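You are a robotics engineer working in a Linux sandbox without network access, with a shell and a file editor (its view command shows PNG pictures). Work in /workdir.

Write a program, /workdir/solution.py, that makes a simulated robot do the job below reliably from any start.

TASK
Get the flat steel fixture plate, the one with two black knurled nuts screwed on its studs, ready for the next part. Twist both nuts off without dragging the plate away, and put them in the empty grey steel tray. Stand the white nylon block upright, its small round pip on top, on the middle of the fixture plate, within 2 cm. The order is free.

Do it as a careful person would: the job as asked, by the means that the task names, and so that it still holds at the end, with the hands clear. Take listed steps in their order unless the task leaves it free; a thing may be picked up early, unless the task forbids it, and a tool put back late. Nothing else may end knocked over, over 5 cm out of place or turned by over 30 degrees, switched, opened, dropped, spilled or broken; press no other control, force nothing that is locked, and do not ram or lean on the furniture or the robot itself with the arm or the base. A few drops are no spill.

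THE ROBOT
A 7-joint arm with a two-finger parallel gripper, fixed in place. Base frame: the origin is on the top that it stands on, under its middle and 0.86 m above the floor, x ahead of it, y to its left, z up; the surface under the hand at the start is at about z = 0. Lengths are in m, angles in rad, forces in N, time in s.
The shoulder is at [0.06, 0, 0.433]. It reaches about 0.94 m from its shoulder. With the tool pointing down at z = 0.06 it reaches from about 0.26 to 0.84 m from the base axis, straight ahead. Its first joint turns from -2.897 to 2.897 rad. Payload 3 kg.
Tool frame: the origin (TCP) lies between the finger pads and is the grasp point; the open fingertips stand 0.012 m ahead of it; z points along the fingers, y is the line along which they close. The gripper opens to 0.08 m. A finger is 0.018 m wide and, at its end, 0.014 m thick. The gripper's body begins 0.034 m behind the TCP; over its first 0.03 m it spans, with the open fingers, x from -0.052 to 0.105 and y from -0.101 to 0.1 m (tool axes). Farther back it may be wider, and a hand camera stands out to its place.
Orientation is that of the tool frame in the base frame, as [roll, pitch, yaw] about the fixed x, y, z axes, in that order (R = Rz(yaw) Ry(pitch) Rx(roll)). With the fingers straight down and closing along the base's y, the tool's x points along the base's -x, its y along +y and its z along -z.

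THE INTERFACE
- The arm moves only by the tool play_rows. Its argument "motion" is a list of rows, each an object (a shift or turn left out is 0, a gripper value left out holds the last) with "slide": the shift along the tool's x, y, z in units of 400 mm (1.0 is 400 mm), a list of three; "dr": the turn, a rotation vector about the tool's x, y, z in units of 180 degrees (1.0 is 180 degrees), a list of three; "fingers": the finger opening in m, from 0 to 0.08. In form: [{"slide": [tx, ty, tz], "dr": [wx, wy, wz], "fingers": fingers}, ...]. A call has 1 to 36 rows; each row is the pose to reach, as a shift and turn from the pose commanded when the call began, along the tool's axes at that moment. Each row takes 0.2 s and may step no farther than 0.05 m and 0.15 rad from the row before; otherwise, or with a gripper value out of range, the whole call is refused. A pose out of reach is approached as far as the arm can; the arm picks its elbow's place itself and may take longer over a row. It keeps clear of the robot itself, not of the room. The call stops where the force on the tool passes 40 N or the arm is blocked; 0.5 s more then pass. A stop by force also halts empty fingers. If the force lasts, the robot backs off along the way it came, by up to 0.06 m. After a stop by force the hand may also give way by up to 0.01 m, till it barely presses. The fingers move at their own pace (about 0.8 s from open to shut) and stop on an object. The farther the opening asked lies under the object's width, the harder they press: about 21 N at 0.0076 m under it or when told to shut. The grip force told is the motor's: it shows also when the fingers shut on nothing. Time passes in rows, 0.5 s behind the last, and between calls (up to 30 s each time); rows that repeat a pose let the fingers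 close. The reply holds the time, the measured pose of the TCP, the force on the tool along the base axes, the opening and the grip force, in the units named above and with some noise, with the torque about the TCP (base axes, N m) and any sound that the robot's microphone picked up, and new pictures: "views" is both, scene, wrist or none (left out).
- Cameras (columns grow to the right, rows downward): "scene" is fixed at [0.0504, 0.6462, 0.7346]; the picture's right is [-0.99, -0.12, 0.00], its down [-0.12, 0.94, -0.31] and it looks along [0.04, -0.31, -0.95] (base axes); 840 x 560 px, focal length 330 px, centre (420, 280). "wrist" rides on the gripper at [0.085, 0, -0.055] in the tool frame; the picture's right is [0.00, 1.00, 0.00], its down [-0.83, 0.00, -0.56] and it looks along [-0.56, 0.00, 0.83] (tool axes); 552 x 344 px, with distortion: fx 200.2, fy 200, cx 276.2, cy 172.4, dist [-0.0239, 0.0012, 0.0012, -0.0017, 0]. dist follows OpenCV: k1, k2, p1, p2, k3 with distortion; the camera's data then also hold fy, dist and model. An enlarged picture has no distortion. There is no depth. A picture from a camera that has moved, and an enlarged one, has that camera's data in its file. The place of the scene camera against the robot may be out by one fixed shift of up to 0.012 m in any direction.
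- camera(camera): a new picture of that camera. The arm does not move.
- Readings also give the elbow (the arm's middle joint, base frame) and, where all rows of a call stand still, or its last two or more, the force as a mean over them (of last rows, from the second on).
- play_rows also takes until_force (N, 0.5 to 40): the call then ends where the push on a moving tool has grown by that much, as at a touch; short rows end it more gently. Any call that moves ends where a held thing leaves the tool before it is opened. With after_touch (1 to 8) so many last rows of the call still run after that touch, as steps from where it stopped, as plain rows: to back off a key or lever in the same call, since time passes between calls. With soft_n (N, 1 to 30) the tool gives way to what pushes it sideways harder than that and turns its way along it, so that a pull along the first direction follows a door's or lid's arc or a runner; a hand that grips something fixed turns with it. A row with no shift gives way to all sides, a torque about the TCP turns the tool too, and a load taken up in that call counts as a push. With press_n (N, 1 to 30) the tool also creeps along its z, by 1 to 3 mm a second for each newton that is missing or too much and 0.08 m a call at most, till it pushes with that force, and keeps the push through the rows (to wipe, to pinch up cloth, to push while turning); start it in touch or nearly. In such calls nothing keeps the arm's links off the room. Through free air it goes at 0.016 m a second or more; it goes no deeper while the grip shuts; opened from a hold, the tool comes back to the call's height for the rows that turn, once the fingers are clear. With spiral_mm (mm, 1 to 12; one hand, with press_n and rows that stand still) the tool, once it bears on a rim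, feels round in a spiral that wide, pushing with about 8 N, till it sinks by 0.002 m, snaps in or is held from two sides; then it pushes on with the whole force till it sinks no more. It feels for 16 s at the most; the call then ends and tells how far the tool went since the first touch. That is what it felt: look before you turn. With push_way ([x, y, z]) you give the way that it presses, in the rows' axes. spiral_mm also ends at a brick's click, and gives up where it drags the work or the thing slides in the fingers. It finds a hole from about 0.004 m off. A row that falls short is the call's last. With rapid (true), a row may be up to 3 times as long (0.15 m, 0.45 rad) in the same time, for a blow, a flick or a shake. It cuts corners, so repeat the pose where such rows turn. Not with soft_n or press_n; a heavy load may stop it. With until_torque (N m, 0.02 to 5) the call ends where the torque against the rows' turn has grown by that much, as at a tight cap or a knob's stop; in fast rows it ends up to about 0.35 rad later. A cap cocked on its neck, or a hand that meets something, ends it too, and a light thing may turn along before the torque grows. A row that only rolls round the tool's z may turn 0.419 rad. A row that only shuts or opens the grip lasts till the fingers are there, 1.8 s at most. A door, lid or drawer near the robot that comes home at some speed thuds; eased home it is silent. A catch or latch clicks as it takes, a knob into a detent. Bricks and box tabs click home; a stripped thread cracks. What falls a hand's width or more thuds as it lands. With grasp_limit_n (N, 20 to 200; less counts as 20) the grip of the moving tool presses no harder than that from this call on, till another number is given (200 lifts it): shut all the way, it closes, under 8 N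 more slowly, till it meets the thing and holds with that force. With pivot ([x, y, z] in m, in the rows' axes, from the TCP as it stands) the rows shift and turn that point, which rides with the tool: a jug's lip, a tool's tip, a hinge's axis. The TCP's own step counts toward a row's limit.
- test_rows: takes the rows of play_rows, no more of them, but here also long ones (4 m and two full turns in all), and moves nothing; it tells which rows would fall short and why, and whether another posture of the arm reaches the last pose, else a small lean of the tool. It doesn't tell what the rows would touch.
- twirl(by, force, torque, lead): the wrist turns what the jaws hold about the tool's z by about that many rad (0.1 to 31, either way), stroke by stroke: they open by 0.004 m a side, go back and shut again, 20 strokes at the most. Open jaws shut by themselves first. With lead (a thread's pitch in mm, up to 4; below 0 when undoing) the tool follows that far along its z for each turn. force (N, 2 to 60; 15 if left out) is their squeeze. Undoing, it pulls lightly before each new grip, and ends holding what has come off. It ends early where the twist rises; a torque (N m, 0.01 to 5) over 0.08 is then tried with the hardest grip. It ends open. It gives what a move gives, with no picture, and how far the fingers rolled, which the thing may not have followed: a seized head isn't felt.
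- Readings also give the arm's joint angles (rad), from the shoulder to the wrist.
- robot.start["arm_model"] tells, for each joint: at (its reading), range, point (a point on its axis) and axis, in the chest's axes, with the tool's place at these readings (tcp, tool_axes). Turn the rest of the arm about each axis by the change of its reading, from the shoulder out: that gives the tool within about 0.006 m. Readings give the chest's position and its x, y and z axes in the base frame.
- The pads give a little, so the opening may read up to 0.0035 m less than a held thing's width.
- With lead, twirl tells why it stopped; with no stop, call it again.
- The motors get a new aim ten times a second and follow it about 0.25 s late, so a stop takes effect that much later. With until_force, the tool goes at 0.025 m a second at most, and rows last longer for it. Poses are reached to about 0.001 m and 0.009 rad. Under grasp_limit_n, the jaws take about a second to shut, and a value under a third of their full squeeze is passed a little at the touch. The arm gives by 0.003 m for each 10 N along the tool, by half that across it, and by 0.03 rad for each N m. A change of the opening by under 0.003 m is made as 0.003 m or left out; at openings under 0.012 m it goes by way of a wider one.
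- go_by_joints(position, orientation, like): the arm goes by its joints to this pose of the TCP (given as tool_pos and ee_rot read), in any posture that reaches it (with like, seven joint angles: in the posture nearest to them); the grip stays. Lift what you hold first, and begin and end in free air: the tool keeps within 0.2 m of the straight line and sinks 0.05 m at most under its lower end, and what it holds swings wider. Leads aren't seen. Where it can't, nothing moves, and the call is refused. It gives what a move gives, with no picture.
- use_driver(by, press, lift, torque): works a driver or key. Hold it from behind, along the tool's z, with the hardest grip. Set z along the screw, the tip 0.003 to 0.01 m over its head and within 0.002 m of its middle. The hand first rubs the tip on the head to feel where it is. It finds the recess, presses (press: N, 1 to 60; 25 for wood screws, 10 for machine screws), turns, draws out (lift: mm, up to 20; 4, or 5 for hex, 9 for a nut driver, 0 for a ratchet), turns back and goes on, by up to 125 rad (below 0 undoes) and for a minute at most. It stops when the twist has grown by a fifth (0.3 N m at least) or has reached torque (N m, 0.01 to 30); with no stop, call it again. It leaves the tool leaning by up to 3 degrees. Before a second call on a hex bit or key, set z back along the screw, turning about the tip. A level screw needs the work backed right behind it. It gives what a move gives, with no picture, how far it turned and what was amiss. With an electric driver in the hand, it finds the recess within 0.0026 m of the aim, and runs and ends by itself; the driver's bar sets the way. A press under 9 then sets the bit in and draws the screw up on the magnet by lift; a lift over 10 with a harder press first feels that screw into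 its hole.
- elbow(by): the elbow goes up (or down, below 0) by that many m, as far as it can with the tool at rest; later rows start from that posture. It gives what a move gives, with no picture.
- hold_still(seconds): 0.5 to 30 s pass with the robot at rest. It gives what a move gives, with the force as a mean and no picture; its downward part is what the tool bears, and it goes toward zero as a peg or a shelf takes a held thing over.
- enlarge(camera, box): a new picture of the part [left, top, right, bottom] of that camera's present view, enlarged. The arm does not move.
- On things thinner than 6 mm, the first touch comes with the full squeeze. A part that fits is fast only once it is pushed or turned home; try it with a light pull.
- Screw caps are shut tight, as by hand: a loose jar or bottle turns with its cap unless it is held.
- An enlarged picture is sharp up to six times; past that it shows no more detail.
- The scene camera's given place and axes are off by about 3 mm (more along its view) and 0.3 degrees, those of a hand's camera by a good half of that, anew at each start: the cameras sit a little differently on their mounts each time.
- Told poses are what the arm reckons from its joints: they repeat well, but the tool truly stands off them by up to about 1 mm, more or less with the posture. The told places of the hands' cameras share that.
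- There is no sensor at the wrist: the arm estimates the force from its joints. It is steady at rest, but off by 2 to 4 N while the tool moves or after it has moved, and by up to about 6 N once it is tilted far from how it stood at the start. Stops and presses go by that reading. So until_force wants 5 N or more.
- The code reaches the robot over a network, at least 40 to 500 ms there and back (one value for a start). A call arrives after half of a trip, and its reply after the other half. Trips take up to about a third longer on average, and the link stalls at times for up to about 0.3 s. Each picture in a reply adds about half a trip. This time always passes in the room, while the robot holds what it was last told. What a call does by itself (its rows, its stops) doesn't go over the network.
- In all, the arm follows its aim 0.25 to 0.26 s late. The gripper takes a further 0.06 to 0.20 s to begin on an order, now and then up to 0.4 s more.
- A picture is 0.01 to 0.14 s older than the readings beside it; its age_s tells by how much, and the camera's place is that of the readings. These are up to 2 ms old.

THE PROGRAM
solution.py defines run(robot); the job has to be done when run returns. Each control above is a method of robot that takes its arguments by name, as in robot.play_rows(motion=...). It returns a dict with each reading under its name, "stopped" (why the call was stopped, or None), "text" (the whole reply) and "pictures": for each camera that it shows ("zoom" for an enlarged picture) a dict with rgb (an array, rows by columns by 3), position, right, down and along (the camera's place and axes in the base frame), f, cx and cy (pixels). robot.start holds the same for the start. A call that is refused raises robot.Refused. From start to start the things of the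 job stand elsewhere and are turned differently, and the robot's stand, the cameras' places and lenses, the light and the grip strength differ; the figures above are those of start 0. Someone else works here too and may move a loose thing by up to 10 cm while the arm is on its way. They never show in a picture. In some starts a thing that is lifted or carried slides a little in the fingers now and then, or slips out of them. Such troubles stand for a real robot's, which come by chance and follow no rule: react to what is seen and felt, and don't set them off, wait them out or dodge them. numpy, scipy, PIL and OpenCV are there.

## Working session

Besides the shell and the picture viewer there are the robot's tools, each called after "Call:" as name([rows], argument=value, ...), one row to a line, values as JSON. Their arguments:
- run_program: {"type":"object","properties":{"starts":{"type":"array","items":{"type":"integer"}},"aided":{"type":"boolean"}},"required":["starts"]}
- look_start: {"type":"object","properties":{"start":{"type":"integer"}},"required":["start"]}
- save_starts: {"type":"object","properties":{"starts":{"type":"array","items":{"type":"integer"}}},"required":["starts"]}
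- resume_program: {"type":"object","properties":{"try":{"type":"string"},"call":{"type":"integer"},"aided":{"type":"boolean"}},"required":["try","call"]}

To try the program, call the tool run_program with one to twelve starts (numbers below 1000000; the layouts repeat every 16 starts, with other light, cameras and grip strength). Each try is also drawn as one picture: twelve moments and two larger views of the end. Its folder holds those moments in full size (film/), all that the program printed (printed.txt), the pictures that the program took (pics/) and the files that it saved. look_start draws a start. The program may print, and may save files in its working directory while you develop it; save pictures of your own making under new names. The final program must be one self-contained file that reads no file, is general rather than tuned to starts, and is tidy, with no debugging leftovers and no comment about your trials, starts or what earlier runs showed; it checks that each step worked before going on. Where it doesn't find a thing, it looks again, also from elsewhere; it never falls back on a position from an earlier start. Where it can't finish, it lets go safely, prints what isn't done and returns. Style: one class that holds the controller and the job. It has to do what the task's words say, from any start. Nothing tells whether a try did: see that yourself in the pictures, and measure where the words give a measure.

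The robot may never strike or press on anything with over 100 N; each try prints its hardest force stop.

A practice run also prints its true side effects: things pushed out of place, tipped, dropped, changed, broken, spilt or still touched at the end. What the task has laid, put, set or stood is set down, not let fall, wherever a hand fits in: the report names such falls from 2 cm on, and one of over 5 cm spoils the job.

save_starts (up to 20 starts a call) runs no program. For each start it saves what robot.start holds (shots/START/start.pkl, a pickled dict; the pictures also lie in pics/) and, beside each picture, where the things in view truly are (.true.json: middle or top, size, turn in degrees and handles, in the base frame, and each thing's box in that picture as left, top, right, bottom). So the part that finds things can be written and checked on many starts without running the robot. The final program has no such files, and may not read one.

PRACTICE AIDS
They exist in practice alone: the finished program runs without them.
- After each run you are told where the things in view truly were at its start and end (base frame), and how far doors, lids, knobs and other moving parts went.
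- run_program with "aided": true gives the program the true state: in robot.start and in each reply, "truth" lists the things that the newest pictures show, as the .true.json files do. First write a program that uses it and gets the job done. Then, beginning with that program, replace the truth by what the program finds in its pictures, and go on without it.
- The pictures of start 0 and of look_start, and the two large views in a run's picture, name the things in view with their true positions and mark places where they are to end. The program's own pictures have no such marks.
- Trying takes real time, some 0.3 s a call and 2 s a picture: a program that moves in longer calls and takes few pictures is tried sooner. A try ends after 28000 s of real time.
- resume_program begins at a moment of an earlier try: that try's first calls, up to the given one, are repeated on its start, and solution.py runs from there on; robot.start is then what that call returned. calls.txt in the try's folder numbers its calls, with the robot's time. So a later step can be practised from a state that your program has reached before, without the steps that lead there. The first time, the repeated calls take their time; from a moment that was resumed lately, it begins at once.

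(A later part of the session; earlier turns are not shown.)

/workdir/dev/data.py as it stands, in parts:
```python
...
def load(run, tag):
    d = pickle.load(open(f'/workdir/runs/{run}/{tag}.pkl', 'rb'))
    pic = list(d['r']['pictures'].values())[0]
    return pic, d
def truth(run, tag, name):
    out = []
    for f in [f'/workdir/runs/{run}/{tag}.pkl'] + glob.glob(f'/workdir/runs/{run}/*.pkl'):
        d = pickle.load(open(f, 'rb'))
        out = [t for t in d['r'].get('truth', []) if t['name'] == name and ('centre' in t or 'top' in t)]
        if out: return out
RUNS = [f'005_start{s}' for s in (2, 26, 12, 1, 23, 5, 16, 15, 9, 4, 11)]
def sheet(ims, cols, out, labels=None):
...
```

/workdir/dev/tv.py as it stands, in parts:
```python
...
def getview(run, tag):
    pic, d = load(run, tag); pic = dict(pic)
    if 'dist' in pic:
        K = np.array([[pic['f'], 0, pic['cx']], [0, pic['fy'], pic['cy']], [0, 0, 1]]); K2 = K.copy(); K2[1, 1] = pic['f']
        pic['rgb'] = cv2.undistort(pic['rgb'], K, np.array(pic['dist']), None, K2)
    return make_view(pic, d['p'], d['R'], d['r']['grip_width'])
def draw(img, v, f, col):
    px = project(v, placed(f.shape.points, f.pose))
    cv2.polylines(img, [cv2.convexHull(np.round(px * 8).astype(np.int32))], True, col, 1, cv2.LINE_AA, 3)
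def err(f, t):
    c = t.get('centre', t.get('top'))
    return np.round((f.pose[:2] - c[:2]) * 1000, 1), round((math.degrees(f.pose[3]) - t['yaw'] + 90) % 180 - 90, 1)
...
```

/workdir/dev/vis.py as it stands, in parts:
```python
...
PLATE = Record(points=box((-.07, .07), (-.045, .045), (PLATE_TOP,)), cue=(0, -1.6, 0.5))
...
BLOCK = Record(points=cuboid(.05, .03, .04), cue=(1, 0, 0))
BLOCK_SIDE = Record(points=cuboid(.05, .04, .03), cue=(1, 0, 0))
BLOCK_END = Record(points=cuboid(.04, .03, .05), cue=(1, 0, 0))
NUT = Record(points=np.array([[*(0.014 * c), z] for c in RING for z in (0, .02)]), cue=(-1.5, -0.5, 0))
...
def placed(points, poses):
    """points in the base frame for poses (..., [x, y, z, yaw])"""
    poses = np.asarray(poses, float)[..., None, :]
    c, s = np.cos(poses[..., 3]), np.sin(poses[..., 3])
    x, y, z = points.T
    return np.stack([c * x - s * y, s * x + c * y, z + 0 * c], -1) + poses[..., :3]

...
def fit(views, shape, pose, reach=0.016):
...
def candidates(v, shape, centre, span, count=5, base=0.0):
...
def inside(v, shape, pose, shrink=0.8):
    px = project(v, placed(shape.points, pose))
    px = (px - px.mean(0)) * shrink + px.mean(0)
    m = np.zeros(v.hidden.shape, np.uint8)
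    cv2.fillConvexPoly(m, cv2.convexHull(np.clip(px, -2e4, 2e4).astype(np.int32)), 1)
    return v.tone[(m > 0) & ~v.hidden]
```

```bash
cd /workdir && cat dev/base.py dev/data.py dev/stereo.py dev/e4.py
```

```text
import math, pickle, time
import numpy as np
import cv2
from scipy.spatial.transform import Rotation as Rot

def down(yaw, lean=0.0, toward=None):
    R = Rot.from_rotvec([0, 0, yaw]).as_matrix() @ np.diag([-1.0, 1.0, -1.0])
    if lean:
        t = yaw if toward is None else toward
        R = Rot.from_rotvec(lean * np.array([math.sin(t), -math.cos(t), 0])).as_matrix() @ R
    return R

class Dev:
    def __init__(self, robot):
        self.robot = robot
        self.truth = {}
        self.n = 0
        self.take(robot.start)
    def take(self, r):
        if 'tool_pos' in r:
            self.r = r
            self.p = np.array(r['tool_pos'], float)
            self.R = Rot.from_euler('xyz', r['ee_rot']).as_matrix()
        tr = r.get('truth')
        if tr:
            things = tr['things'] if isinstance(tr, dict) and 'things' in tr else tr
            self.last_truth = things
        return r
    def show(self, tag):
        r = self.r
        print(tag, 't', r['clock'], 'p', r['tool_pos'], 'rot', r['ee_rot'], 'F', r['wrist_force'], 'T', r['torque'], 'w', r['grip_width'], 'ff', r['finger_force'], 'q', r['joint angles'], 'stopped', r['stopped'])
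    def rows(self, p, R, step=0.04, turn=0.12, fingers=None):
        d = self.R.T @ (np.asarray(p) - self.p)
        w = Rot.from_matrix(self.R.T @ R).as_rotvec()
        n = max(1, math.ceil(np.linalg.norm(d) / step), math.ceil(np.linalg.norm(w) / turn))
        out = []
        for i in range(1, n + 1):
            row = {'slide': list(d * i / n / 0.4), 'dr': list(w * i / n / math.pi)}
            if fingers is not None: row['fingers'] = fingers
            out.append(row)
        return out
    def move(self, p, R=None, step=0.04, turn=0.12, fingers=None, **kw):
        R = self.R if R is None else R
        while True:
            rows = self.rows(p, R, step, turn, fingers)
            r = self.take(self.robot.play_rows(motion=rows[:36], **kw))
            if len(rows) <= 36 or r['stopped']: return r
    def grip(self, w, n=1, **kw):
        return self.take(self.robot.play_rows(motion=[{'fingers': w}] * n, **kw))
    def snap(self, tag, cam='wrist', box=None):
        r = self.robot.camera(camera=cam) if box is None else self.robot.enlarge(camera=cam, box=[int(b) for b in box])
        self.take(r)
        pickle.dump({'r': r, 'p': self.p, 'R': self.R}, open(f'{tag}.pkl', 'wb'))
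        return list(r['pictures'].values())[0]
    def yaw_lean(self):
        z = self.R[:, 2]
        ax = np.cross([0, 0, -1.0], z); s = np.linalg.norm(ax)
        lv = ax / s * math.atan2(s, -z[2]) if s > 1e-9 else np.zeros(3)
        F = Rot.from_rotvec(-lv).as_matrix() @ self.R
        yaw = math.atan2(-F[1, 0], -F[0, 0])
        guess = math.atan2(self.p[1], self.p[0] - 0.06) - self.r['joint angles'][6]
        yaw += 2 * math.pi * round((guess - yaw) / (2 * math.pi))
        return yaw, lv
    def go(self, p, yaw, lean=0.0, toward=0.0, step=0.045, fingers=None, **kw):
        lv1 = lean * np.array([math.sin(toward), -math.cos(toward), 0])
        while True:
            y0, lv0 = self.yaw_lean()
            n = max(1, math.ceil(np.linalg.norm(p - self.p) / step), math.ceil(math.hypot(yaw - y0, np.linalg.norm(lv1 - lv0)) / 0.135))
            rows = []
            for i in range(1, n + 1):
                t = i / n
                if abs(yaw - y0) * t > 2.9 or i > 36: break
                R = Rot.from_rotvec(lv0 + t * (lv1 - lv0)).as_matrix() @ down(y0 + t * (yaw - y0))
                row = {'slide': list(self.R.T @ (p - self.p) * t / 0.4), 'dr': list(Rot.from_matrix(self.R.T @ R).as_rotvec() / math.pi)}
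                if fingers is not None: row['fingers'] = fingers
                rows.append(row)
            r = self.take(self.robot.play_rows(motion=rows, **kw))
            if len(rows) == n or r['stopped']: return r
    def box_of(self, centre, half):
        """zoom box round a point"""
        cam = self.p + self.R @ np.array([0.085, 0, -0.055])
        A = np.array([[0, 1, 0], [-0.8275, 0, -0.5615], [-0.5615, 0, 0.8275]]) @ self.R.T
        q = A @ (np.asarray(centre) - cam)
        x, y = 276 + 200 * q[0] / q[2], 172 + 200 * q[1] / q[2]
        w = min(275, 200 * half / q[2]); h = w * 344 / 552
        x = min(max(x, w), 552 - w); y = min(max(y, h), 344 - h)
        return [x - w, y - h, x + w, y + h]
    def thing(self, name):
        for t in list(getattr(self, 'last_truth', [])) + list(self.first_truth):
            if t['name'] == name and 'centre' in t: return t
import pickle, glob, json, os, numpy as np
def load(run, tag):
    d = pickle.load(open(f'/workdir/runs/{run}/{tag}.pkl', 'rb'))
    pic = list(d['r']['pictures'].values())[0]
    return pic, d
def truth(run, tag, name):
    out = []
    for f in [f'/workdir/runs/{run}/{tag}.pkl'] + glob.glob(f'/workdir/runs/{run}/*.pkl'):
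        d = pickle.load(open(f, 'rb'))
        out = [t for t in d['r'].get('truth', []) if t['name'] == name and ('centre' in t or 'top' in t)]
        if out: return out
RUNS = [f'005_start{s}' for s in (2, 26, 12, 1, 23, 5, 16, 15, 9, 4, 11)]
def sheet(ims, cols, out, labels=None):
    from PIL import Image, ImageDraw
    ims = [Image.fromarray(np.ascontiguousarray(i)).convert('RGB') for i in ims]
    W = max(i.width for i in ims); H = max(i.height for i in ims)
    S = Image.new('RGB', (W * cols, H * -(-len(ims) // cols)))
    for k, i in enumerate(ims):
        if labels: ImageDraw.Draw(i).text((3, 3), str(labels[k]), fill=(255, 255, 0))
        S.paste(i, (W * (k % cols), H * (k // cols)))
    S.save(out)
import time, cv2, numpy as np
from data import *
def axes(p): return np.array([p['right'], p['down'], p['along']], float)
def K(p): return np.array([[p['f'], 0, p['cx']], [0, p.get('fy', p['f']), p['cy']], [0, 0, 1.0]])
def sweep(pics, heights, win=7):
    ref = pics[0]
    def prep(p):
        g = p['rgb'].astype(np.float32)
        g = np.sqrt(g + 4)
        return cv2.GaussianBlur(g, (0, 0), 1.0) - cv2.GaussianBlur(g, (0, 0), 4.0)
    I = [prep(p) for p in pics]
    h, w = I[0].shape[:2]
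    box = lambda a: cv2.blur(a, (win, win))
    dot = lambda a, b: box(cv2.transform(a * b, np.ones((1, 3), np.float32)))
    e0 = dot(I[0], I[0])
    noise = np.percentile(e0, 15)
    back = axes(ref).T @ np.linalg.inv(K(ref))
    vol = []
    for z in heights:
        s = []
        for p, im in zip(pics[1:], I[1:]):
            H = K(p) @ axes(p) @ (np.eye(3) + np.outer(ref['position'] - p['position'], [0, 0, 1]) / (z - ref['position'][2])) @ back
            J = cv2.warpPerspective(im, H, (w, h), flags=cv2.INTER_LINEAR | cv2.WARP_INVERSE_MAP)
            s.append(2 * dot(I[0], J) / (e0 + dot(J, J) + noise))
        s = np.sort(s, axis=0)
        vol.append(s[1:].mean(0))
    vol = np.array(vol)
    return vol, back
if __name__ == '__main__':
    out = []
    for run in RUNS:
        pics = [load(run, f'b{k}')[0] for k in range(5)]
        zc = pics[0]['position'][2]
        heights = zc - 1 / np.arange(1 / (zc + 0.03), 1 / (zc - 0.15), 0.05)
        t = time.time()
        vol, back = sweep(pics, heights)
        best = vol.argmax(0); top = vol.max(0)
        far = np.abs(np.arange(len(heights))[:, None, None] - best) > 4
        second = np.where(far, vol, -1).max(0)
        ok = (top > 0.5) & (top - second > 0.12)
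        Z = heights[best]
        lab = np.where(ok, best + 1, 0).astype(np.int16)
        cv2.filterSpeckles(lab, 0, 60, 1)
        ok = lab > 0
        vis = cv2.applyColorMap(np.clip((Z + 0.01) / 0.13 * 255, 0, 255).astype(np.uint8), cv2.COLORMAP_JET)[..., ::-1]
        vis = np.where(ok[..., None], vis * 0.75 + pics[0]['rgb'] * 0.25, pics[0]['rgb'] * 0.6).astype(np.uint8)
        out.append(vis); print(run, len(heights), round(time.time() - t, 2), np.round(np.median(Z[ok & (Z < 0.01)]), 4))
    sheet(out, 3, '../view/a.png', RUNS)
def run(robot):
    d = Dev(robot)
    C = np.array([0.58, 0.28, 0.0]); A = np.array
    d.go(C + [0, -0.12, 0.2], 0.0, fingers=0.03)
    def probe(tag, start, yaw, move):
        d.go(A([*d.p[:2], 0.14]), d.yaw_lean()[0]); d.go(C + [start[0], start[1], 0.14], yaw); d.go(C + start, yaw)
        d.go(d.p + move, yaw, step=0.003, until_force=6)
        print(tag, np.round(d.p - C, 4), d.r['wrist_force'], bool(d.r['stopped']))
        d.go(d.p - A(move) * 0.3, yaw)
    probe('back mid', [0, -0.095, 0.05], math.pi / 2, [0, 0.05, 0])
    probe('back off', [-0.07, -0.095, 0.05], math.pi / 2, [0, 0.05, 0])
    probe('back off+', [0.07, -0.095, 0.05], math.pi / 2, [0, 0.05, 0])
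    probe('end', [0, -0.15, 0.05], 0.0, [0, 0.04, 0])
    probe('under', [0, -0.085, 0.08], 0.0, [0, 0, -0.04])
    probe('cam under', [0, -0.085, 0.08], -math.pi / 2, [0, 0, -0.05])
    probe('cam front', [0, -0.15, 0.04], -math.pi / 2, [0, 0.05, 0])
    probe('front off', [0.075, -0.095, 0.05], -math.pi / 2, [0, 0.05, 0])
    probe('tips', [-0.1, -0.15, 0.03], 0.0, [0, 0, -0.03])
```

```bash
cd /workdir/dev && sed -i "s/d\['r'\]\['grip_width'\]/d['r'].get('grip_width', 0.08)/" tv.py && python tv.py look
```

```text
2 | [2.8 1.3] -0.6 0.42/0.32 0.21/0.02 | [4. 2.] 0.3 0.33/0.21 0.13/-0.00 | [2.  3.8] -1.4 0.42/0.24 0.42/0.24 0.2
26 | [ 0.3 -5. ] -0.1 0.42/0.29 0.18/0.00 | [-427.1   12. ] -16.2 0.15/-0.04 0.08/-0.02 | [ 1.1 -2.8] 0.1 0.36/0.20 0.26/-0.01 0.3
12 | [-0.9 -0.6] 0.0 0.43/0.28 0.24/0.01 | [-206.3 -134.6] 83.4 0.12/0.01 0.10/-0.02 | [0.  3.2] -1.9 0.45/0.29 0.27/-0.01 0.2
1 | [1.1 2.1] -0.2 0.37/0.25 0.30/0.15 | [-213.7 -135.6] 89.0 0.12/-0.02 0.09/-0.01 | [-1.8  7.7] 0.9 0.34/0.11 0.31/0.02 0.2
23 | [-2.4 -0.5] -0.1 0.38/0.27 0.30/0.14 | [ -1.7 -48.8] 89.0 0.21/-0.00 0.11/-0.01 | [-1.6  4.8] -1.5 0.43/0.28 0.32/0.01 0.3
5 | [-0.7 -1. ] -0.5 0.35/0.24 0.27/0.12 | [  0.5 -47.7] 89.5 0.18/-0.00 0.11/-0.01 | [-301.8 -172.3] 15.1 0.29/0.01 0.24/-0.02 0.2
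16 | [ 1.  -3.1] -0.5 0.31/0.23 0.18/0.03 | [ 3.5 -2.3] -0.2 0.31/0.19 0.08/-0.01 | [1.5 1.8] -1.9 0.41/0.19 0.28/0.02 0.2
15 | [-104.1  555. ] -0.3 0.25/-0.00 0.21/0.01 | [ 1.3 -1.7] -0.1 0.35/0.29 0.11/-0.02 | [3.2 0.4] 0.0 0.50/0.32 0.48/0.19 0.2
9 | [-0.5  1.1] -0.4 0.36/0.29 0.20/0.00 | [0.7 0.1] -0.8 0.33/0.20 0.11/-0.01 | [1.5 2.5] -2.2 0.46/0.29 0.46/0.28 0.2
4 | [2.7 1.1] -0.4 0.42/0.28 0.19/0.03 | [-210.4 -134.7] 89.4 0.12/-0.01 0.11/-0.07 | [ 1.3 10.3] -56.4 0.29/0.01 0.26/-0.01 0.2
11 | [0.1 0.3] 0.1 0.39/0.28 0.30/0.15 | [  0.4 -48.4] 89.7 0.20/-0.01 0.11/-0.01 | [-2.7  4.7] 0.9 0.40/0.12 0.31/0.01 0.2
```

View /workdir/view/a.png

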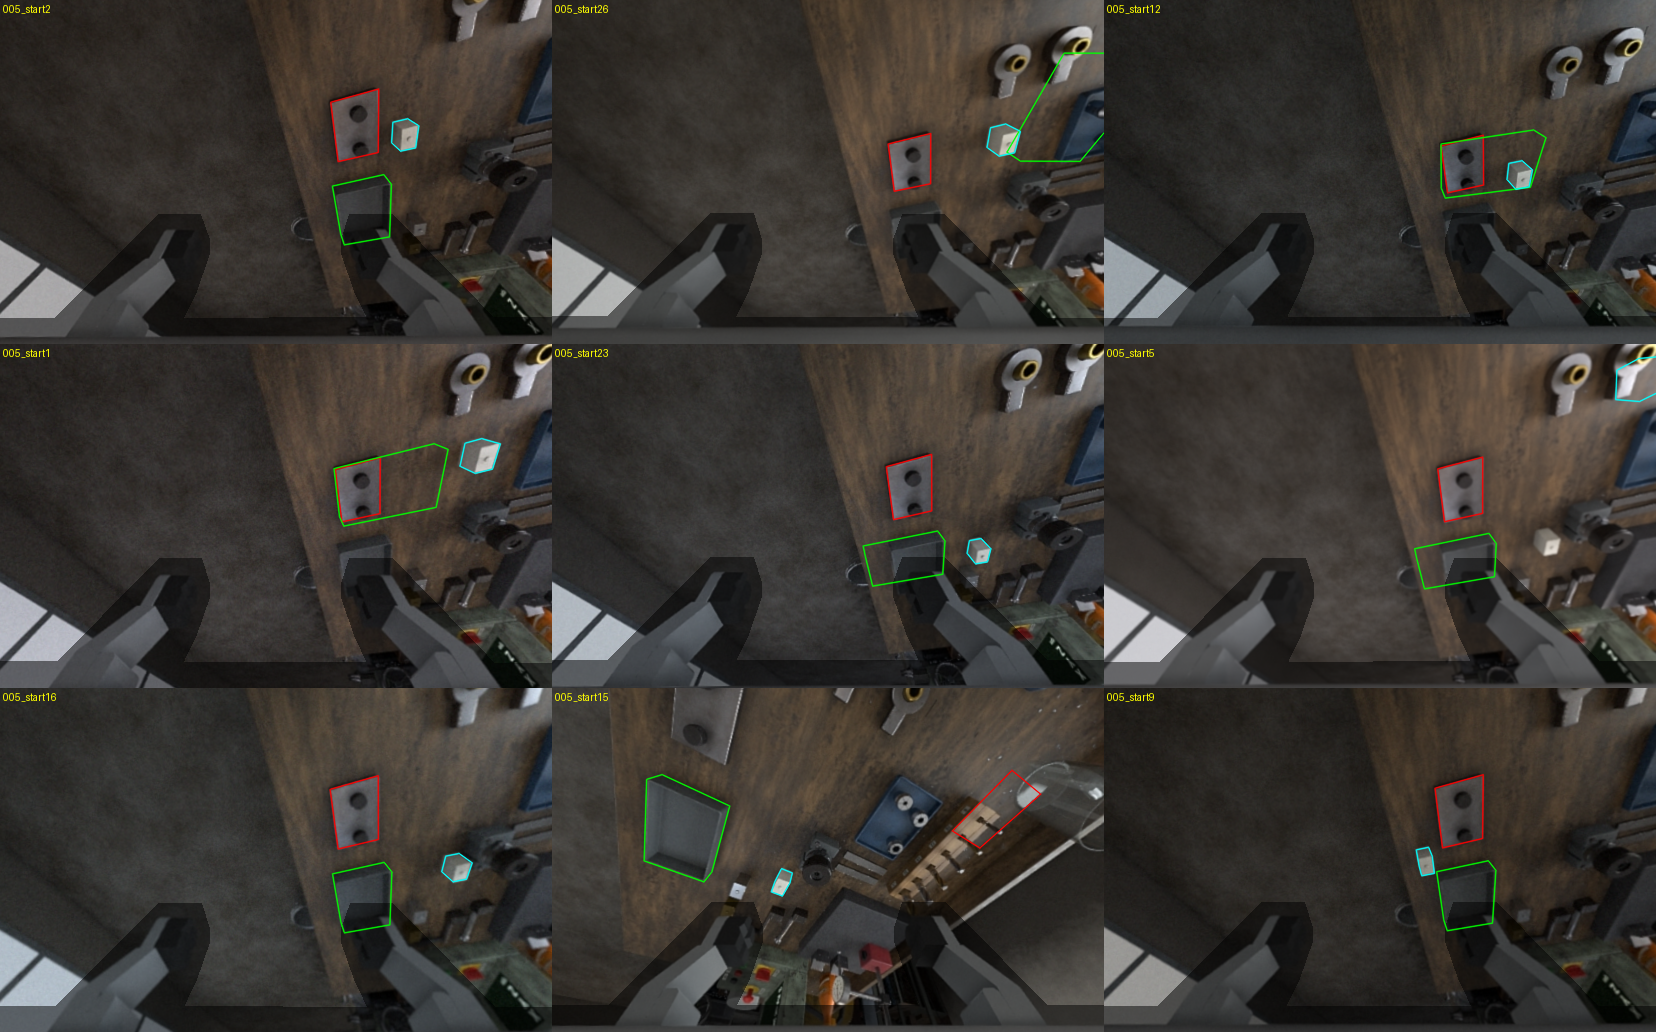

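```bash
cd /workdir/dev && python tv.py over; cat e3.py
```

```text
2 | [3.6 1.7] -0.2 0.42/0.34 0.32/-0.00 | [4.1 2.4] -0.2 0.34/0.26 0.20/-0.01 | [2.1 3.6] -0.2 0.54/0.39 0.34/-0.05 0.2
26 | [ 1.4 -2.9] -0.3 0.42/0.32 0.29/0.01 | [ 0.8 -2.6] 0.0 0.33/0.26 0.15/-0.03 | [ 1.6 -2.2] -0.5 0.42/0.31 0.31/-0.03 0.2
12 | [0.1 0.2] -0.3 0.42/0.34 0.24/0.02 | [-0.9 -0.3] 0.0 0.33/0.24 0.14/0.00 | [0.  1.7] -0.2 0.49/0.37 0.32/-0.05 0.2
1 | [ 2.1 -0.4] -0.7 0.37/0.24 0.30/-0.00 | [4.6 2.2] 0.1 0.32/0.24 0.11/-0.04 | [-1.1  3.2] 0.1 0.39/0.19 0.32/-0.06 0.2
23 | [-0.6 -1.3] -0.5 0.37/0.27 0.22/0.01 | [-0.2 -0. ] 0.1 0.34/0.26 0.16/-0.05 | [-1.   1.9] -0.5 0.51/0.36 0.31/-0.04 0.2
5 | [ 0.5 -1.8] -0.8 0.33/0.24 0.29/0.02 | [ 2.5 -1. ] -0.3 0.31/0.25 0.23/-0.10 | [1.  3.2] -2.4 0.41/0.27 0.34/-0.03 0.3
16 | [ 1.7 -3.5] -0.5 0.31/0.20 0.20/0.01 | [ 5.5 -3.1] -0.3 0.29/0.23 0.16/-0.03 | [3.1 2.5] -1.3 0.41/0.24 0.34/-0.02 0.2
15 | [ 0.5 -0.4] -0.2 0.41/0.32 0.30/0.01 | [ 1.1 -0.1] 0.0 0.31/0.24 0.09/-0.03 | [-299.8  173.3] 88.7 0.31/-0.02 0.32/-0.06 0.2
9 | [0.3 0.4] 0.0 0.38/0.29 0.22/0.01 | [-0.3  0.3] 0.0 0.33/0.26 0.17/-0.05 | [-438.6  275.7] 75.1 0.34/-0.03 0.34/-0.04 0.2
4 | [1.9 1.3] -0.1 0.39/0.32 0.22/0.02 | [2.9 2.6] -0.2 0.34/0.27 0.20/-0.04 | [-0.6  4.8] 0.3 0.51/0.27 0.28/-0.02 0.2
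11 | [1.7 0.2] -0.3 0.39/0.30 0.23/0.03 | [0.6 1.3] 0.1 0.33/0.26 0.11/-0.05 | [-1.8  1.7] 1.3 0.47/0.24 0.32/-0.02 0.2
def run(robot):
    d = Dev(robot); d.first_truth = d.last_truth
    z = np.array([0, 0, 1.])
    d.show('start')
    if d.p[0] < 0.2:
        d.go(d.p + [0.12, 0, 0], 0.0, until_force=6); d.show('escape')
        if d.r['stopped']:
            print(d.r['text']); d.snap('stuck'); d.snap('stuck_s', cam='scene'); return
    if d.p[0] < 0.33:
        d.go(np.array([0.35, d.p[1], 0.35]), 0.0); d.show('out')
    d.go(np.array([0.42, 0.22, 0.36]), 0.5); d.show('lookout')
    d.snap('look')
    pl = d.thing('fixture plate'); yaw = math.radians(pl['yaw']); P = np.array(pl['centre']) * [1, 1, 0]
    u = np.array([math.cos(yaw), math.sin(yaw), 0]); v = np.array([-u[1], u[0], 0])
    d.go(P - 0.02 * u + 0.05 * v + 0.32 * z, yaw); d.show('over'); d.snap('over')
    d.snap('over_t', box=d.box_of(P + 0.25 * u, 0.26))
    d.go(P + 0.0 * u + 0.16 * z, yaw); d.show('plate'); d.snap('plate'); d.snap('plate_z', box=d.box_of(P + 0.02 * z, 0.16))
    d.go(P + 0.12 * u + 0.2 * z, yaw); d.snap('tray')
    b = np.array(d.thing('nylon blank')['centre']) * [1, 1, 0]
    az = math.atan2(b[1], b[0] - 0.06); r = np.array([math.cos(az), math.sin(az), 0]); s = np.array([-r[1], r[0], 0])
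    back = max(0.0, np.linalg.norm(b[:2] - [0.06, 0]) + 0.02 - 0.77)
    for k, (a, c) in enumerate([(-0.04, 0.0), (-0.04, -0.05), (0.02, 0.0), (-0.04, 0.05), (-0.10, 0.0)]):
        d.go(b + (a - back) * r + c * s + 0.25 * z, az); d.show(f'b{k}')
        d.snap(f'b{k}', box=d.box_of(b + 0.03 * z, 0.27))
    d.snap('bw')
    t = robot.test_rows(motion=[{'slide': [0, 0, 0.55]}]); print({k: x for k, x in t.items()})
    t = robot.test_rows(motion=[{'slide': [-0.5, 0, 0.55]}]); print({k: x for k, x in t.items()})
```

View /workdir/view/a.png

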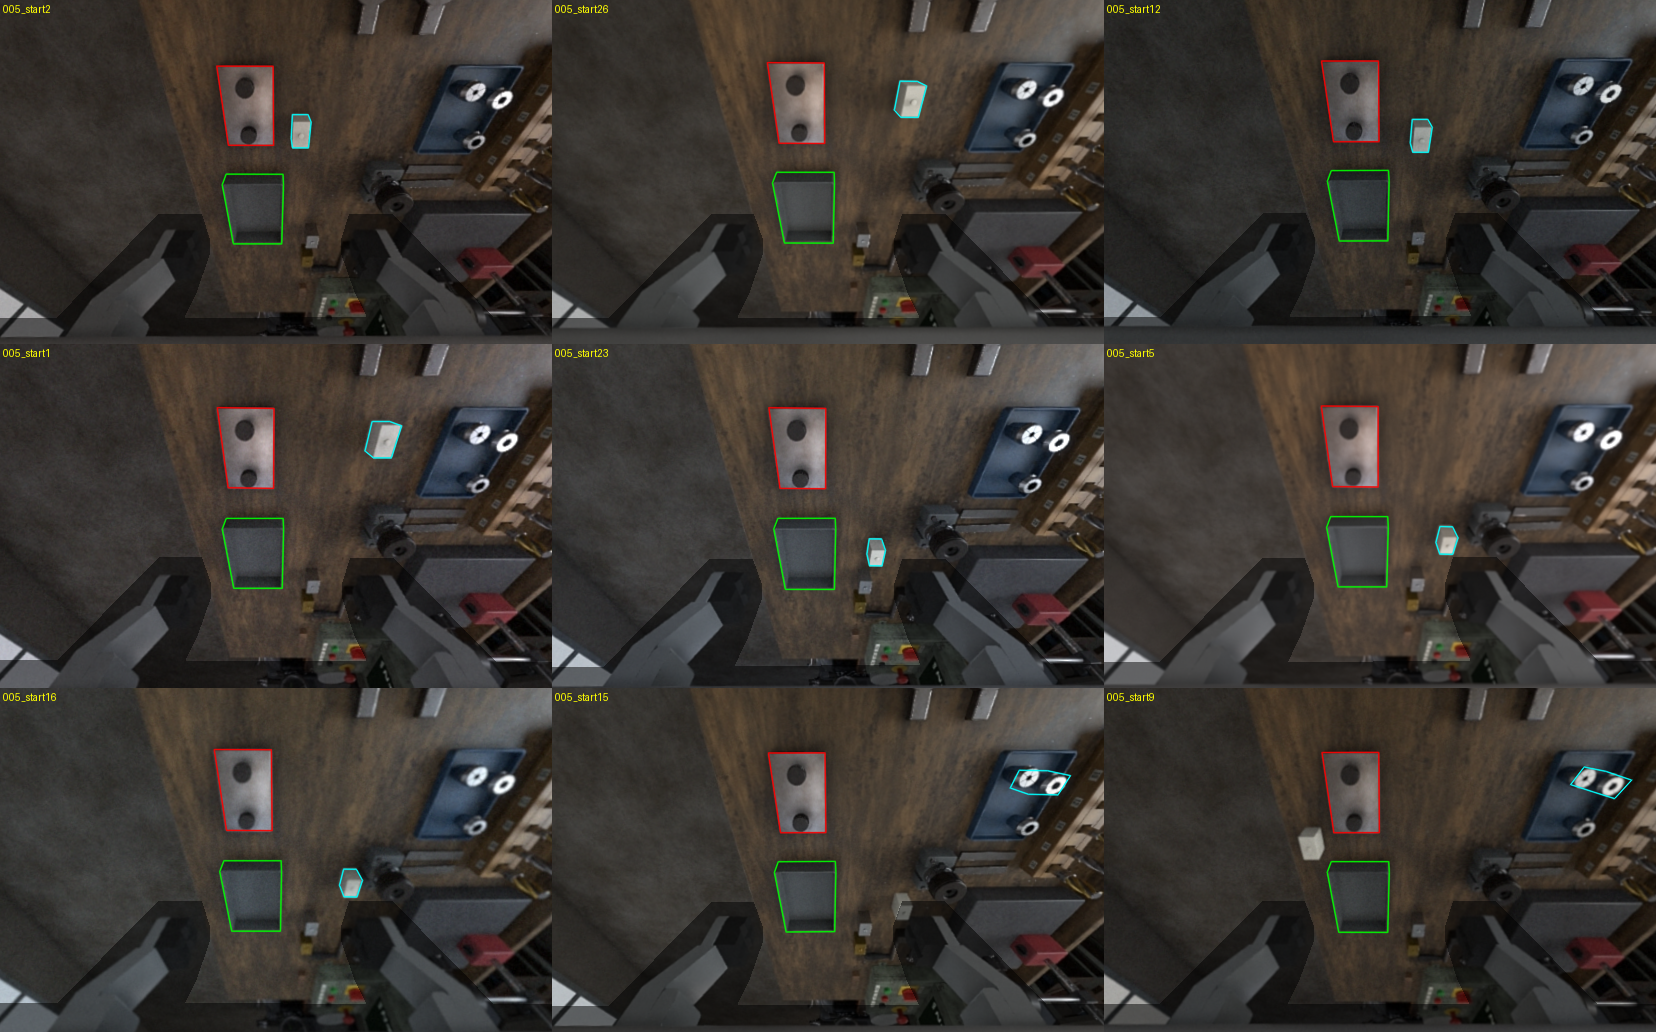

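```bash
cd /workdir/dev && python - <<'E'
from data import *
pic,d=load('005_start15','over')
for t in d['r']['truth']: print({k:(np.round(v,3).tolist() if isinstance(v,(list,tuple)) and v and not isinstance(v[0],(dict,str)) else v) for k,v in t.items() if k not in('box',)})
ims=[load(r,'b0')[0]['rgb'] for r in RUNS[:9]]
sheet(ims,3,'../view/a.png',RUNS)
E
```

```text
{'name': 'fixture plate', 'centre': [0.42, 0.0, 0.023], 'size': [0.14, 0.09, 0.045], 'yaw': 0.0, 'tilt': 0, 'foot_top_z': [0.0, 0.045]}
{'name': 'arbor tray', 'top': [0.67, 0.0, 0.004], 'size': [0.194, 0.124], 'yaw': 0.0}
{'name': 'nylon blank', 'centre': [0.696, 0.234, 0.022], 'size': [0.05, 0.03, 0.044], 'yaw': 0.0, 'tilt': 0, 'foot_top_z': [0.0, 0.044]}
{'name': 'knurled nut', 'centre': [0.38, 0.0, 0.038], 'size': [0.028, 0.028, 0.02], 'yaw': 0.0, 'tilt': 0, 'foot_top_z': [0.028, 0.048]}
{'name': 'knurled nut', 'centre': [0.46, 0.0, 0.038], 'size': [0.028, 0.028, 0.02], 'yaw': 0.0, 'tilt': 0, 'foot_top_z': [0.028, 0.048]}
{'name': 'front bush', 'centre': [0.25, 0.18, 0.027], 'moves': 'slides', 'axis': [0.0, 0.0, -1.0], 'now': 0.0, 'shut_open': [0.0, 0.016]}
{'name': 'steel link', 'centre': [0.266, 0.18, 0.011], 'size': [0.088, 0.056, 0.022], 'yaw': 0.0, 'tilt': 0, 'foot_top_z': [0.0, 0.022]}
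{'name': 'collet nut', 'centre': [0.58, 0.28, 0.083], 'size': [0.062, 0.062, 0.033], 'yaw': 0.0, 'tilt': 0, 'foot_top_z': [0.066, 0.099]}
{'name': 'press ram', 'centre': [0.1, 0.27, 0.243], 'moves': 'slides', 'axis': [0.0, 0.0, -1.0], 'now': 0.0, 'shut_open': [0.0, 0.06]}
{'name': 'collet', 'centre': [0.58, 0.28, 0.072], 'size': [0.033, 0.033, 0.04], 'yaw': 20.0, 'tilt': 0, 'foot_top_z': [0.052, 0.092]}
{'name': 'press lever', 'centre': [0.152, 0.346, 0.326], 'handles': [[0.152, 0.413, 0.475]], 'moves': 'turns', 'axis': [1.0, 0.0, 0.0], 'pivot': [0.152, 0.298, 0.22], 'now': 0.0, 'shut_open': [0.0, 150.0]}
{'name': 'rear bush', 'centre': [0.25, 0.27, 0.027], 'moves': 'slides', 'axis': [0.0, 0.0, -1.0], 'now': 0.0, 'shut_open': [0.0, 0.016]}
{'name': 'steel link', 'centre': [0.266, 0.27, 0.011], 'size': [0.088, 0.056, 0.022], 'yaw': 0.0, 'tilt': 0, 'foot_top_z': [0.0, 0.022]}
{'name': 'collet chuck', 'centre': [0.58, 0.28, 0.042], 'size': [0.053, 0.054, 0.076], 'yaw': 0.0, 'tilt': 0, 'foot_top_z': [0.004, 0.08]}
{'name': 'arbor tray', 'centre': [0.67, 0.0, 0.02], 'size': [0.2, 0.13, 0.04], 'yaw': 0.0, 'tilt': 0, 'foot_top_z': [0.0, 0.04]}
{'name': 'collet', 'centre': [0.385, 0.365, 0.024], 'size': [0.033, 0.033, 0.04], 'yaw': 0.0, 'tilt': 0, 'foot_top_z': [0.004, 0.044]}
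```

View /workdir/view/a.png

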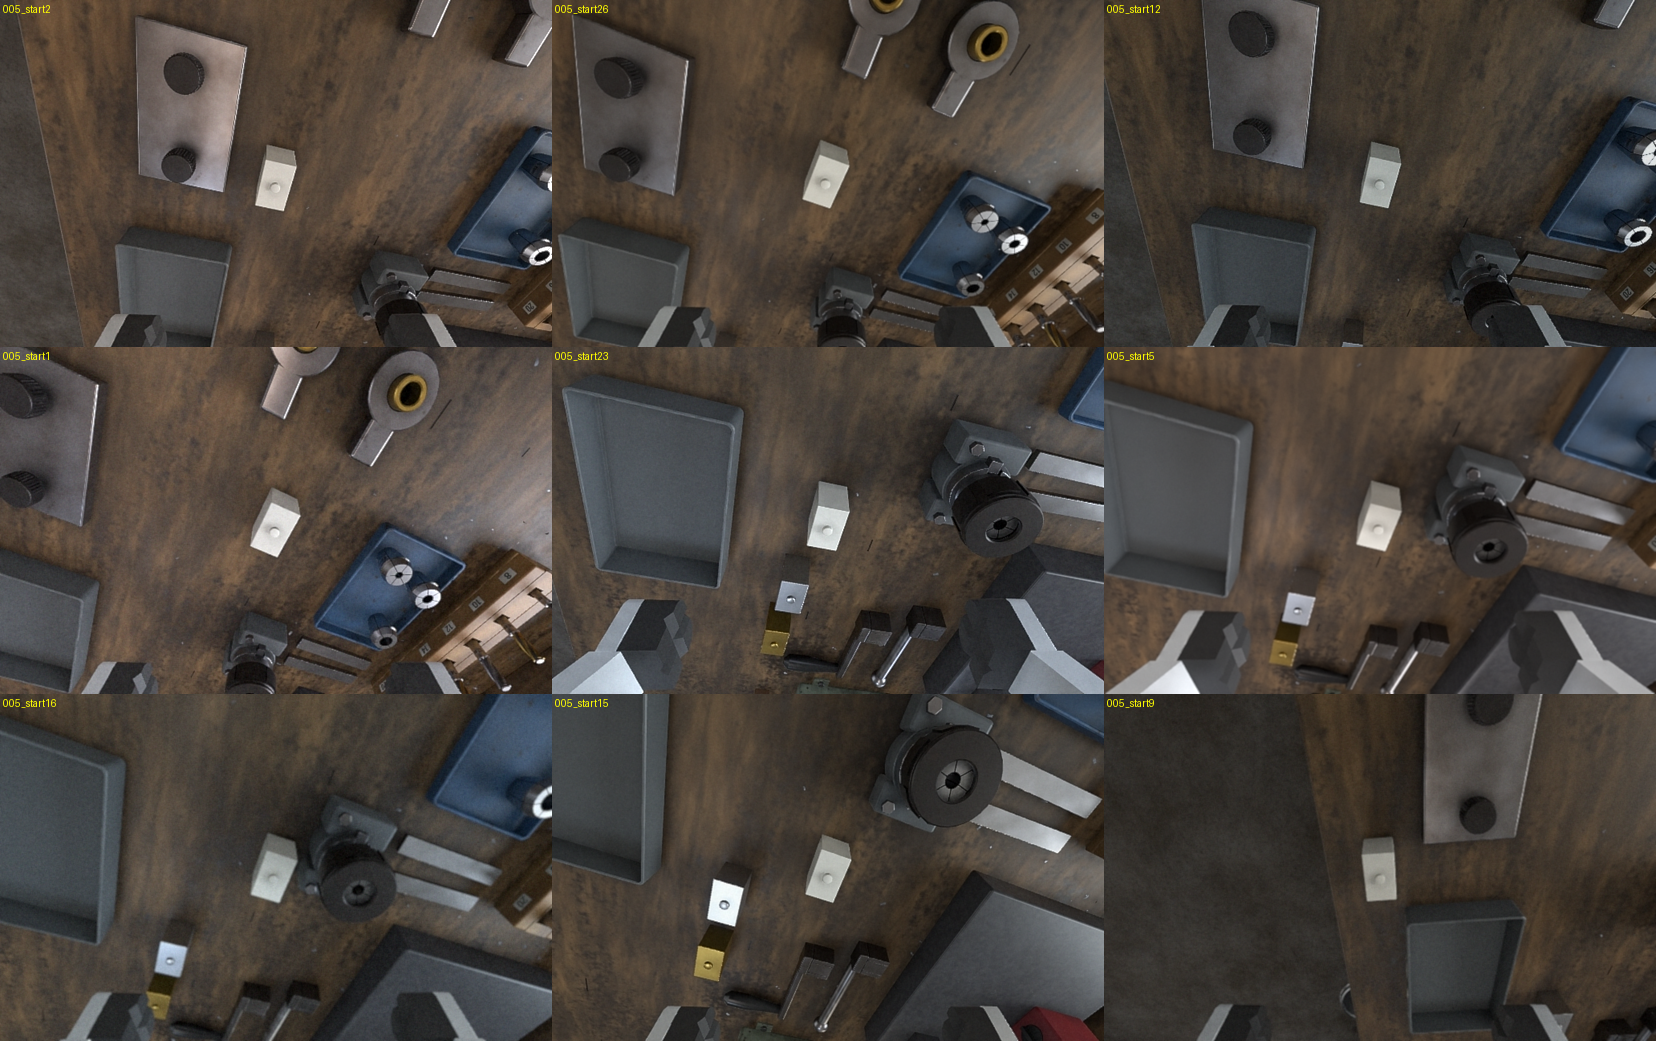

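```bash
cd /workdir/dev && cat > tv2.py <<'E'
from tv import *
out=[]
for run in RUNS:
    v=getview(run,'plate_z'); t=truth(run,'plate_z','fixture plate')[0]
    p0=np.array([*t['centre'][:2],0,math.radians(t['yaw'])])
    sc=[]
    for dz in (-.006,-.004,-.002,0,.002,.004):
        sc.append(fit([v],PLATE,p0+[0,0,dz,0],.004).score)
    f=fit([v],PLATE,p0+[.005,.004,0,.03])
    img=v.rgb.copy(); draw(img,v,f,(255,0,0))
    line=f'{run[9:]} {np.round(sc,2)} {err(f,t)} {f.score:.2f}/{f.weak:.2f}'
    for s in (-1,1):
        c=placed(np.array([[s*.04,0,.028]]),f.pose)[0]
        n=fit([v],NUT,[*c,0],.005); draw(img,v,n,(0,255,0))
        line+=f' | {np.round((n.pose[:2]-c[:2])*1000,1)} {n.score:.2f}/{n.weak:.2f}'
    print(line); out.append(img)
sheet(out[:6],3,'../view/a.png',RUNS)
for run in RUNS:
    vs=[getview(run,f'b{k}') for k in range(5)]; t=truth(run,'b0','nylon blank')[0]
    line=run[9:]
    fs=[]
    for p in candidates(vs[0],BLOCK,t['centre'][:2],.25,count=12):
        for nm,sh in (('U',BLOCK),('S',BLOCK_SIDE),('E',BLOCK_END)):
            f=fit(vs,sh,p); f.nm=nm; fs.append(f)
    fs=[f for f in fs if f.seen>.5]
    fs.sort(key=lambda f:-(f.score+f.weak))
    seen=[]
    for f in fs:
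        key=(f.nm,)+tuple(np.round(f.pose[:2]/.03))
        if key in seen: continue
        seen.append(key)
        ins=inside(vs[0],f.shape,f.pose)
        line+=f' | {f.nm} {np.linalg.norm(err(f,t)[0]):.0f} {f.score:.2f}/{f.weak:.2f} L{np.percentile(ins[:,0],10):.1f}-{np.percentile(ins[:,0],90):.1f} w{np.median(ins[:,1]):.2f}'
        if len(seen)==4: break
    print(line)
E
python tv2.py
```

```text
2 [0.33 0.34 0.36 0.42 0.52 0.53] (array([3.2, 1.6]), 0.2) 0.42/0.16 | [-1.4  0. ] 0.44/0.03 | [-0.7  0.1] 0.59/0.21
26 [0.34 0.36 0.43 0.54 0.56 0.52] (array([ 1.3, -2. ]), -0.0) 0.54/0.41 | [-1.3 -0.5] 0.44/0.06 | [-1.5 -1. ] 0.61/0.25
12 [0.34 0.39 0.44 0.54 0.55 0.5 ] (array([-0.2,  0. ]), 0.1) 0.53/0.39 | [-1.1 -0.8] 0.45/0.05 | [-1.1 -0.8] 0.61/0.26
1 [0.32 0.32 0.32 0.33 0.38 0.44] (array([-0.2,  0.8]), -0.1) 0.34/-0.01 | [ 1.3 -0.9] 0.40/-0.07 | [2.4 0.6] 0.62/0.31
23 [0.32 0.32 0.33 0.37 0.42 0.51] (array([-1.9,  0.4]), -0.1) 0.36/0.03 | [ 1.4 -0.7] 0.44/0.02 | [1.6 0.3] 0.60/0.26
5 [0.33 0.33 0.34 0.37 0.41 0.52] (array([ 0.4, -2.6]), -0.0) 0.36/0.06 | [-1.   0.8] 0.45/0.14 | [-0.3  1.5] 0.57/0.21
16 [0.3  0.3  0.31 0.33 0.37 0.44] (array([ 0.1, -1.4]), -0.5) 0.32/0.02 | [ 1.3 -0.7] 0.40/-0.01 | [1.7 0.3] 0.57/0.21
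15 [0.33 0.34 0.38 0.44 0.52 0.55] (array([ 0.8, -0.3]), 0.3) 0.44/0.19 | [-0.8  0.9] 0.45/0.05 | [-0.1  0.7] 0.62/0.27
9 [0.32 0.33 0.36 0.41 0.5  0.54] (array([1. , 0.5]), 0.4) 0.41/0.15 | [-1.3  0.1] 0.48/0.15 | [-0.4  0.4] 0.60/0.25
4 [0.33 0.33 0.36 0.41 0.52 0.56] (array([0.8, 0.8]), 0.4) 0.41/0.14 | [-1.3  0. ] 0.47/0.11 | [-0.5  0.3] 0.61/0.26
11 [0.32 0.33 0.35 0.42 0.51 0.55] (array([1.9, 0.1]), 0.5) 0.42/0.16 | [-1.1  0.4] 0.47/0.08 | [-0.5  0.5] 0.61/0.25
2 | U 4 0.49/0.35 L4.9-5.4 w0.08 | E 5 0.42/0.13 L5.1-5.4 w0.08 | U 102 0.25/-0.03 L4.8-5.1 w0.18 | U 65 0.24/-0.03 L4.9-5.2 w0.07
26 | U 3 0.48/0.37 L4.8-5.3 w0.07 | E 3 0.39/0.12 L5.0-5.3 w0.07 | S 6 0.22/-0.02 L4.8-5.3 w0.07 | U 213 0.23/-0.08 L3.6-5.3 w-0.03
12 | U 1 0.55/0.45 L4.7-5.2 w-0.01 | E 1 0.44/0.14 L4.9-5.2 w-0.01 | S 9 0.23/-0.02 L4.7-5.2 w-0.01 | S 102 0.19/-0.02 L3.8-4.7 w-0.01
1 | U 3 0.37/0.19 L4.9-5.5 w0.02 | E 4 0.41/0.10 L5.0-5.5 w0.02 | E 10 0.26/-0.01 L4.9-5.5 w0.02 | S 11 0.20/-0.02 L5.1-5.5 w0.02
23 | U 3 0.44/0.20 L4.9-5.4 w-0.01 | E 6 0.43/0.15 L4.9-5.4 w-0.01 | U 113 0.26/-0.07 L4.1-5.1 w-0.12 | S 13 0.21/-0.03 L5.0-5.4 w-0.02
5 | U 1 0.40/0.23 L4.9-5.4 w0.08 | E 7 0.40/0.14 L4.9-5.4 w0.08 | S 12 0.21/-0.01 L4.9-5.4 w0.07 | U 112 0.19/-0.02 L4.0-4.6 w-0.03
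16 | U 2 0.39/0.17 L4.7-5.3 w-0.02 | E 6 0.43/0.13 L4.7-5.2 w-0.02 | E 166 0.27/-0.03 L3.9-5.4 w-0.18 | S 10 0.22/-0.00 L4.8-5.3 w-0.03
15 | U 2 0.48/0.35 L4.8-5.3 w0.02 | E 2 0.44/0.14 L4.9-5.3 w0.02 | E 110 0.36/0.01 L3.9-5.5 w-0.03 | U 113 0.36/-0.03 L3.9-5.5 w-0.03
9 | U 2 0.46/0.35 L4.6-5.1 w0.06 | E 3 0.45/0.18 L4.9-5.1 w0.06 | S 9 0.22/-0.01 L4.5-5.1 w0.06 | U 82 0.22/-0.02 L4.4-4.7 w0.10
4 | U 4 0.52/0.39 L4.7-5.3 w0.00 | E 4 0.47/0.13 L4.7-5.3 w0.00 | S 10 0.23/-0.03 L4.7-5.3 w0.00 | E 248 0.19/-0.02 L3.7-5.1 w0.20
11 | U 3 0.50/0.36 L4.9-5.4 w-0.04 | E 3 0.46/0.13 L4.8-5.4 w-0.04 | S 8 0.25/-0.01 L4.9-5.4 w-0.04 | U 203 0.22/-0.00 L3.9-4.6 w-0.13
```

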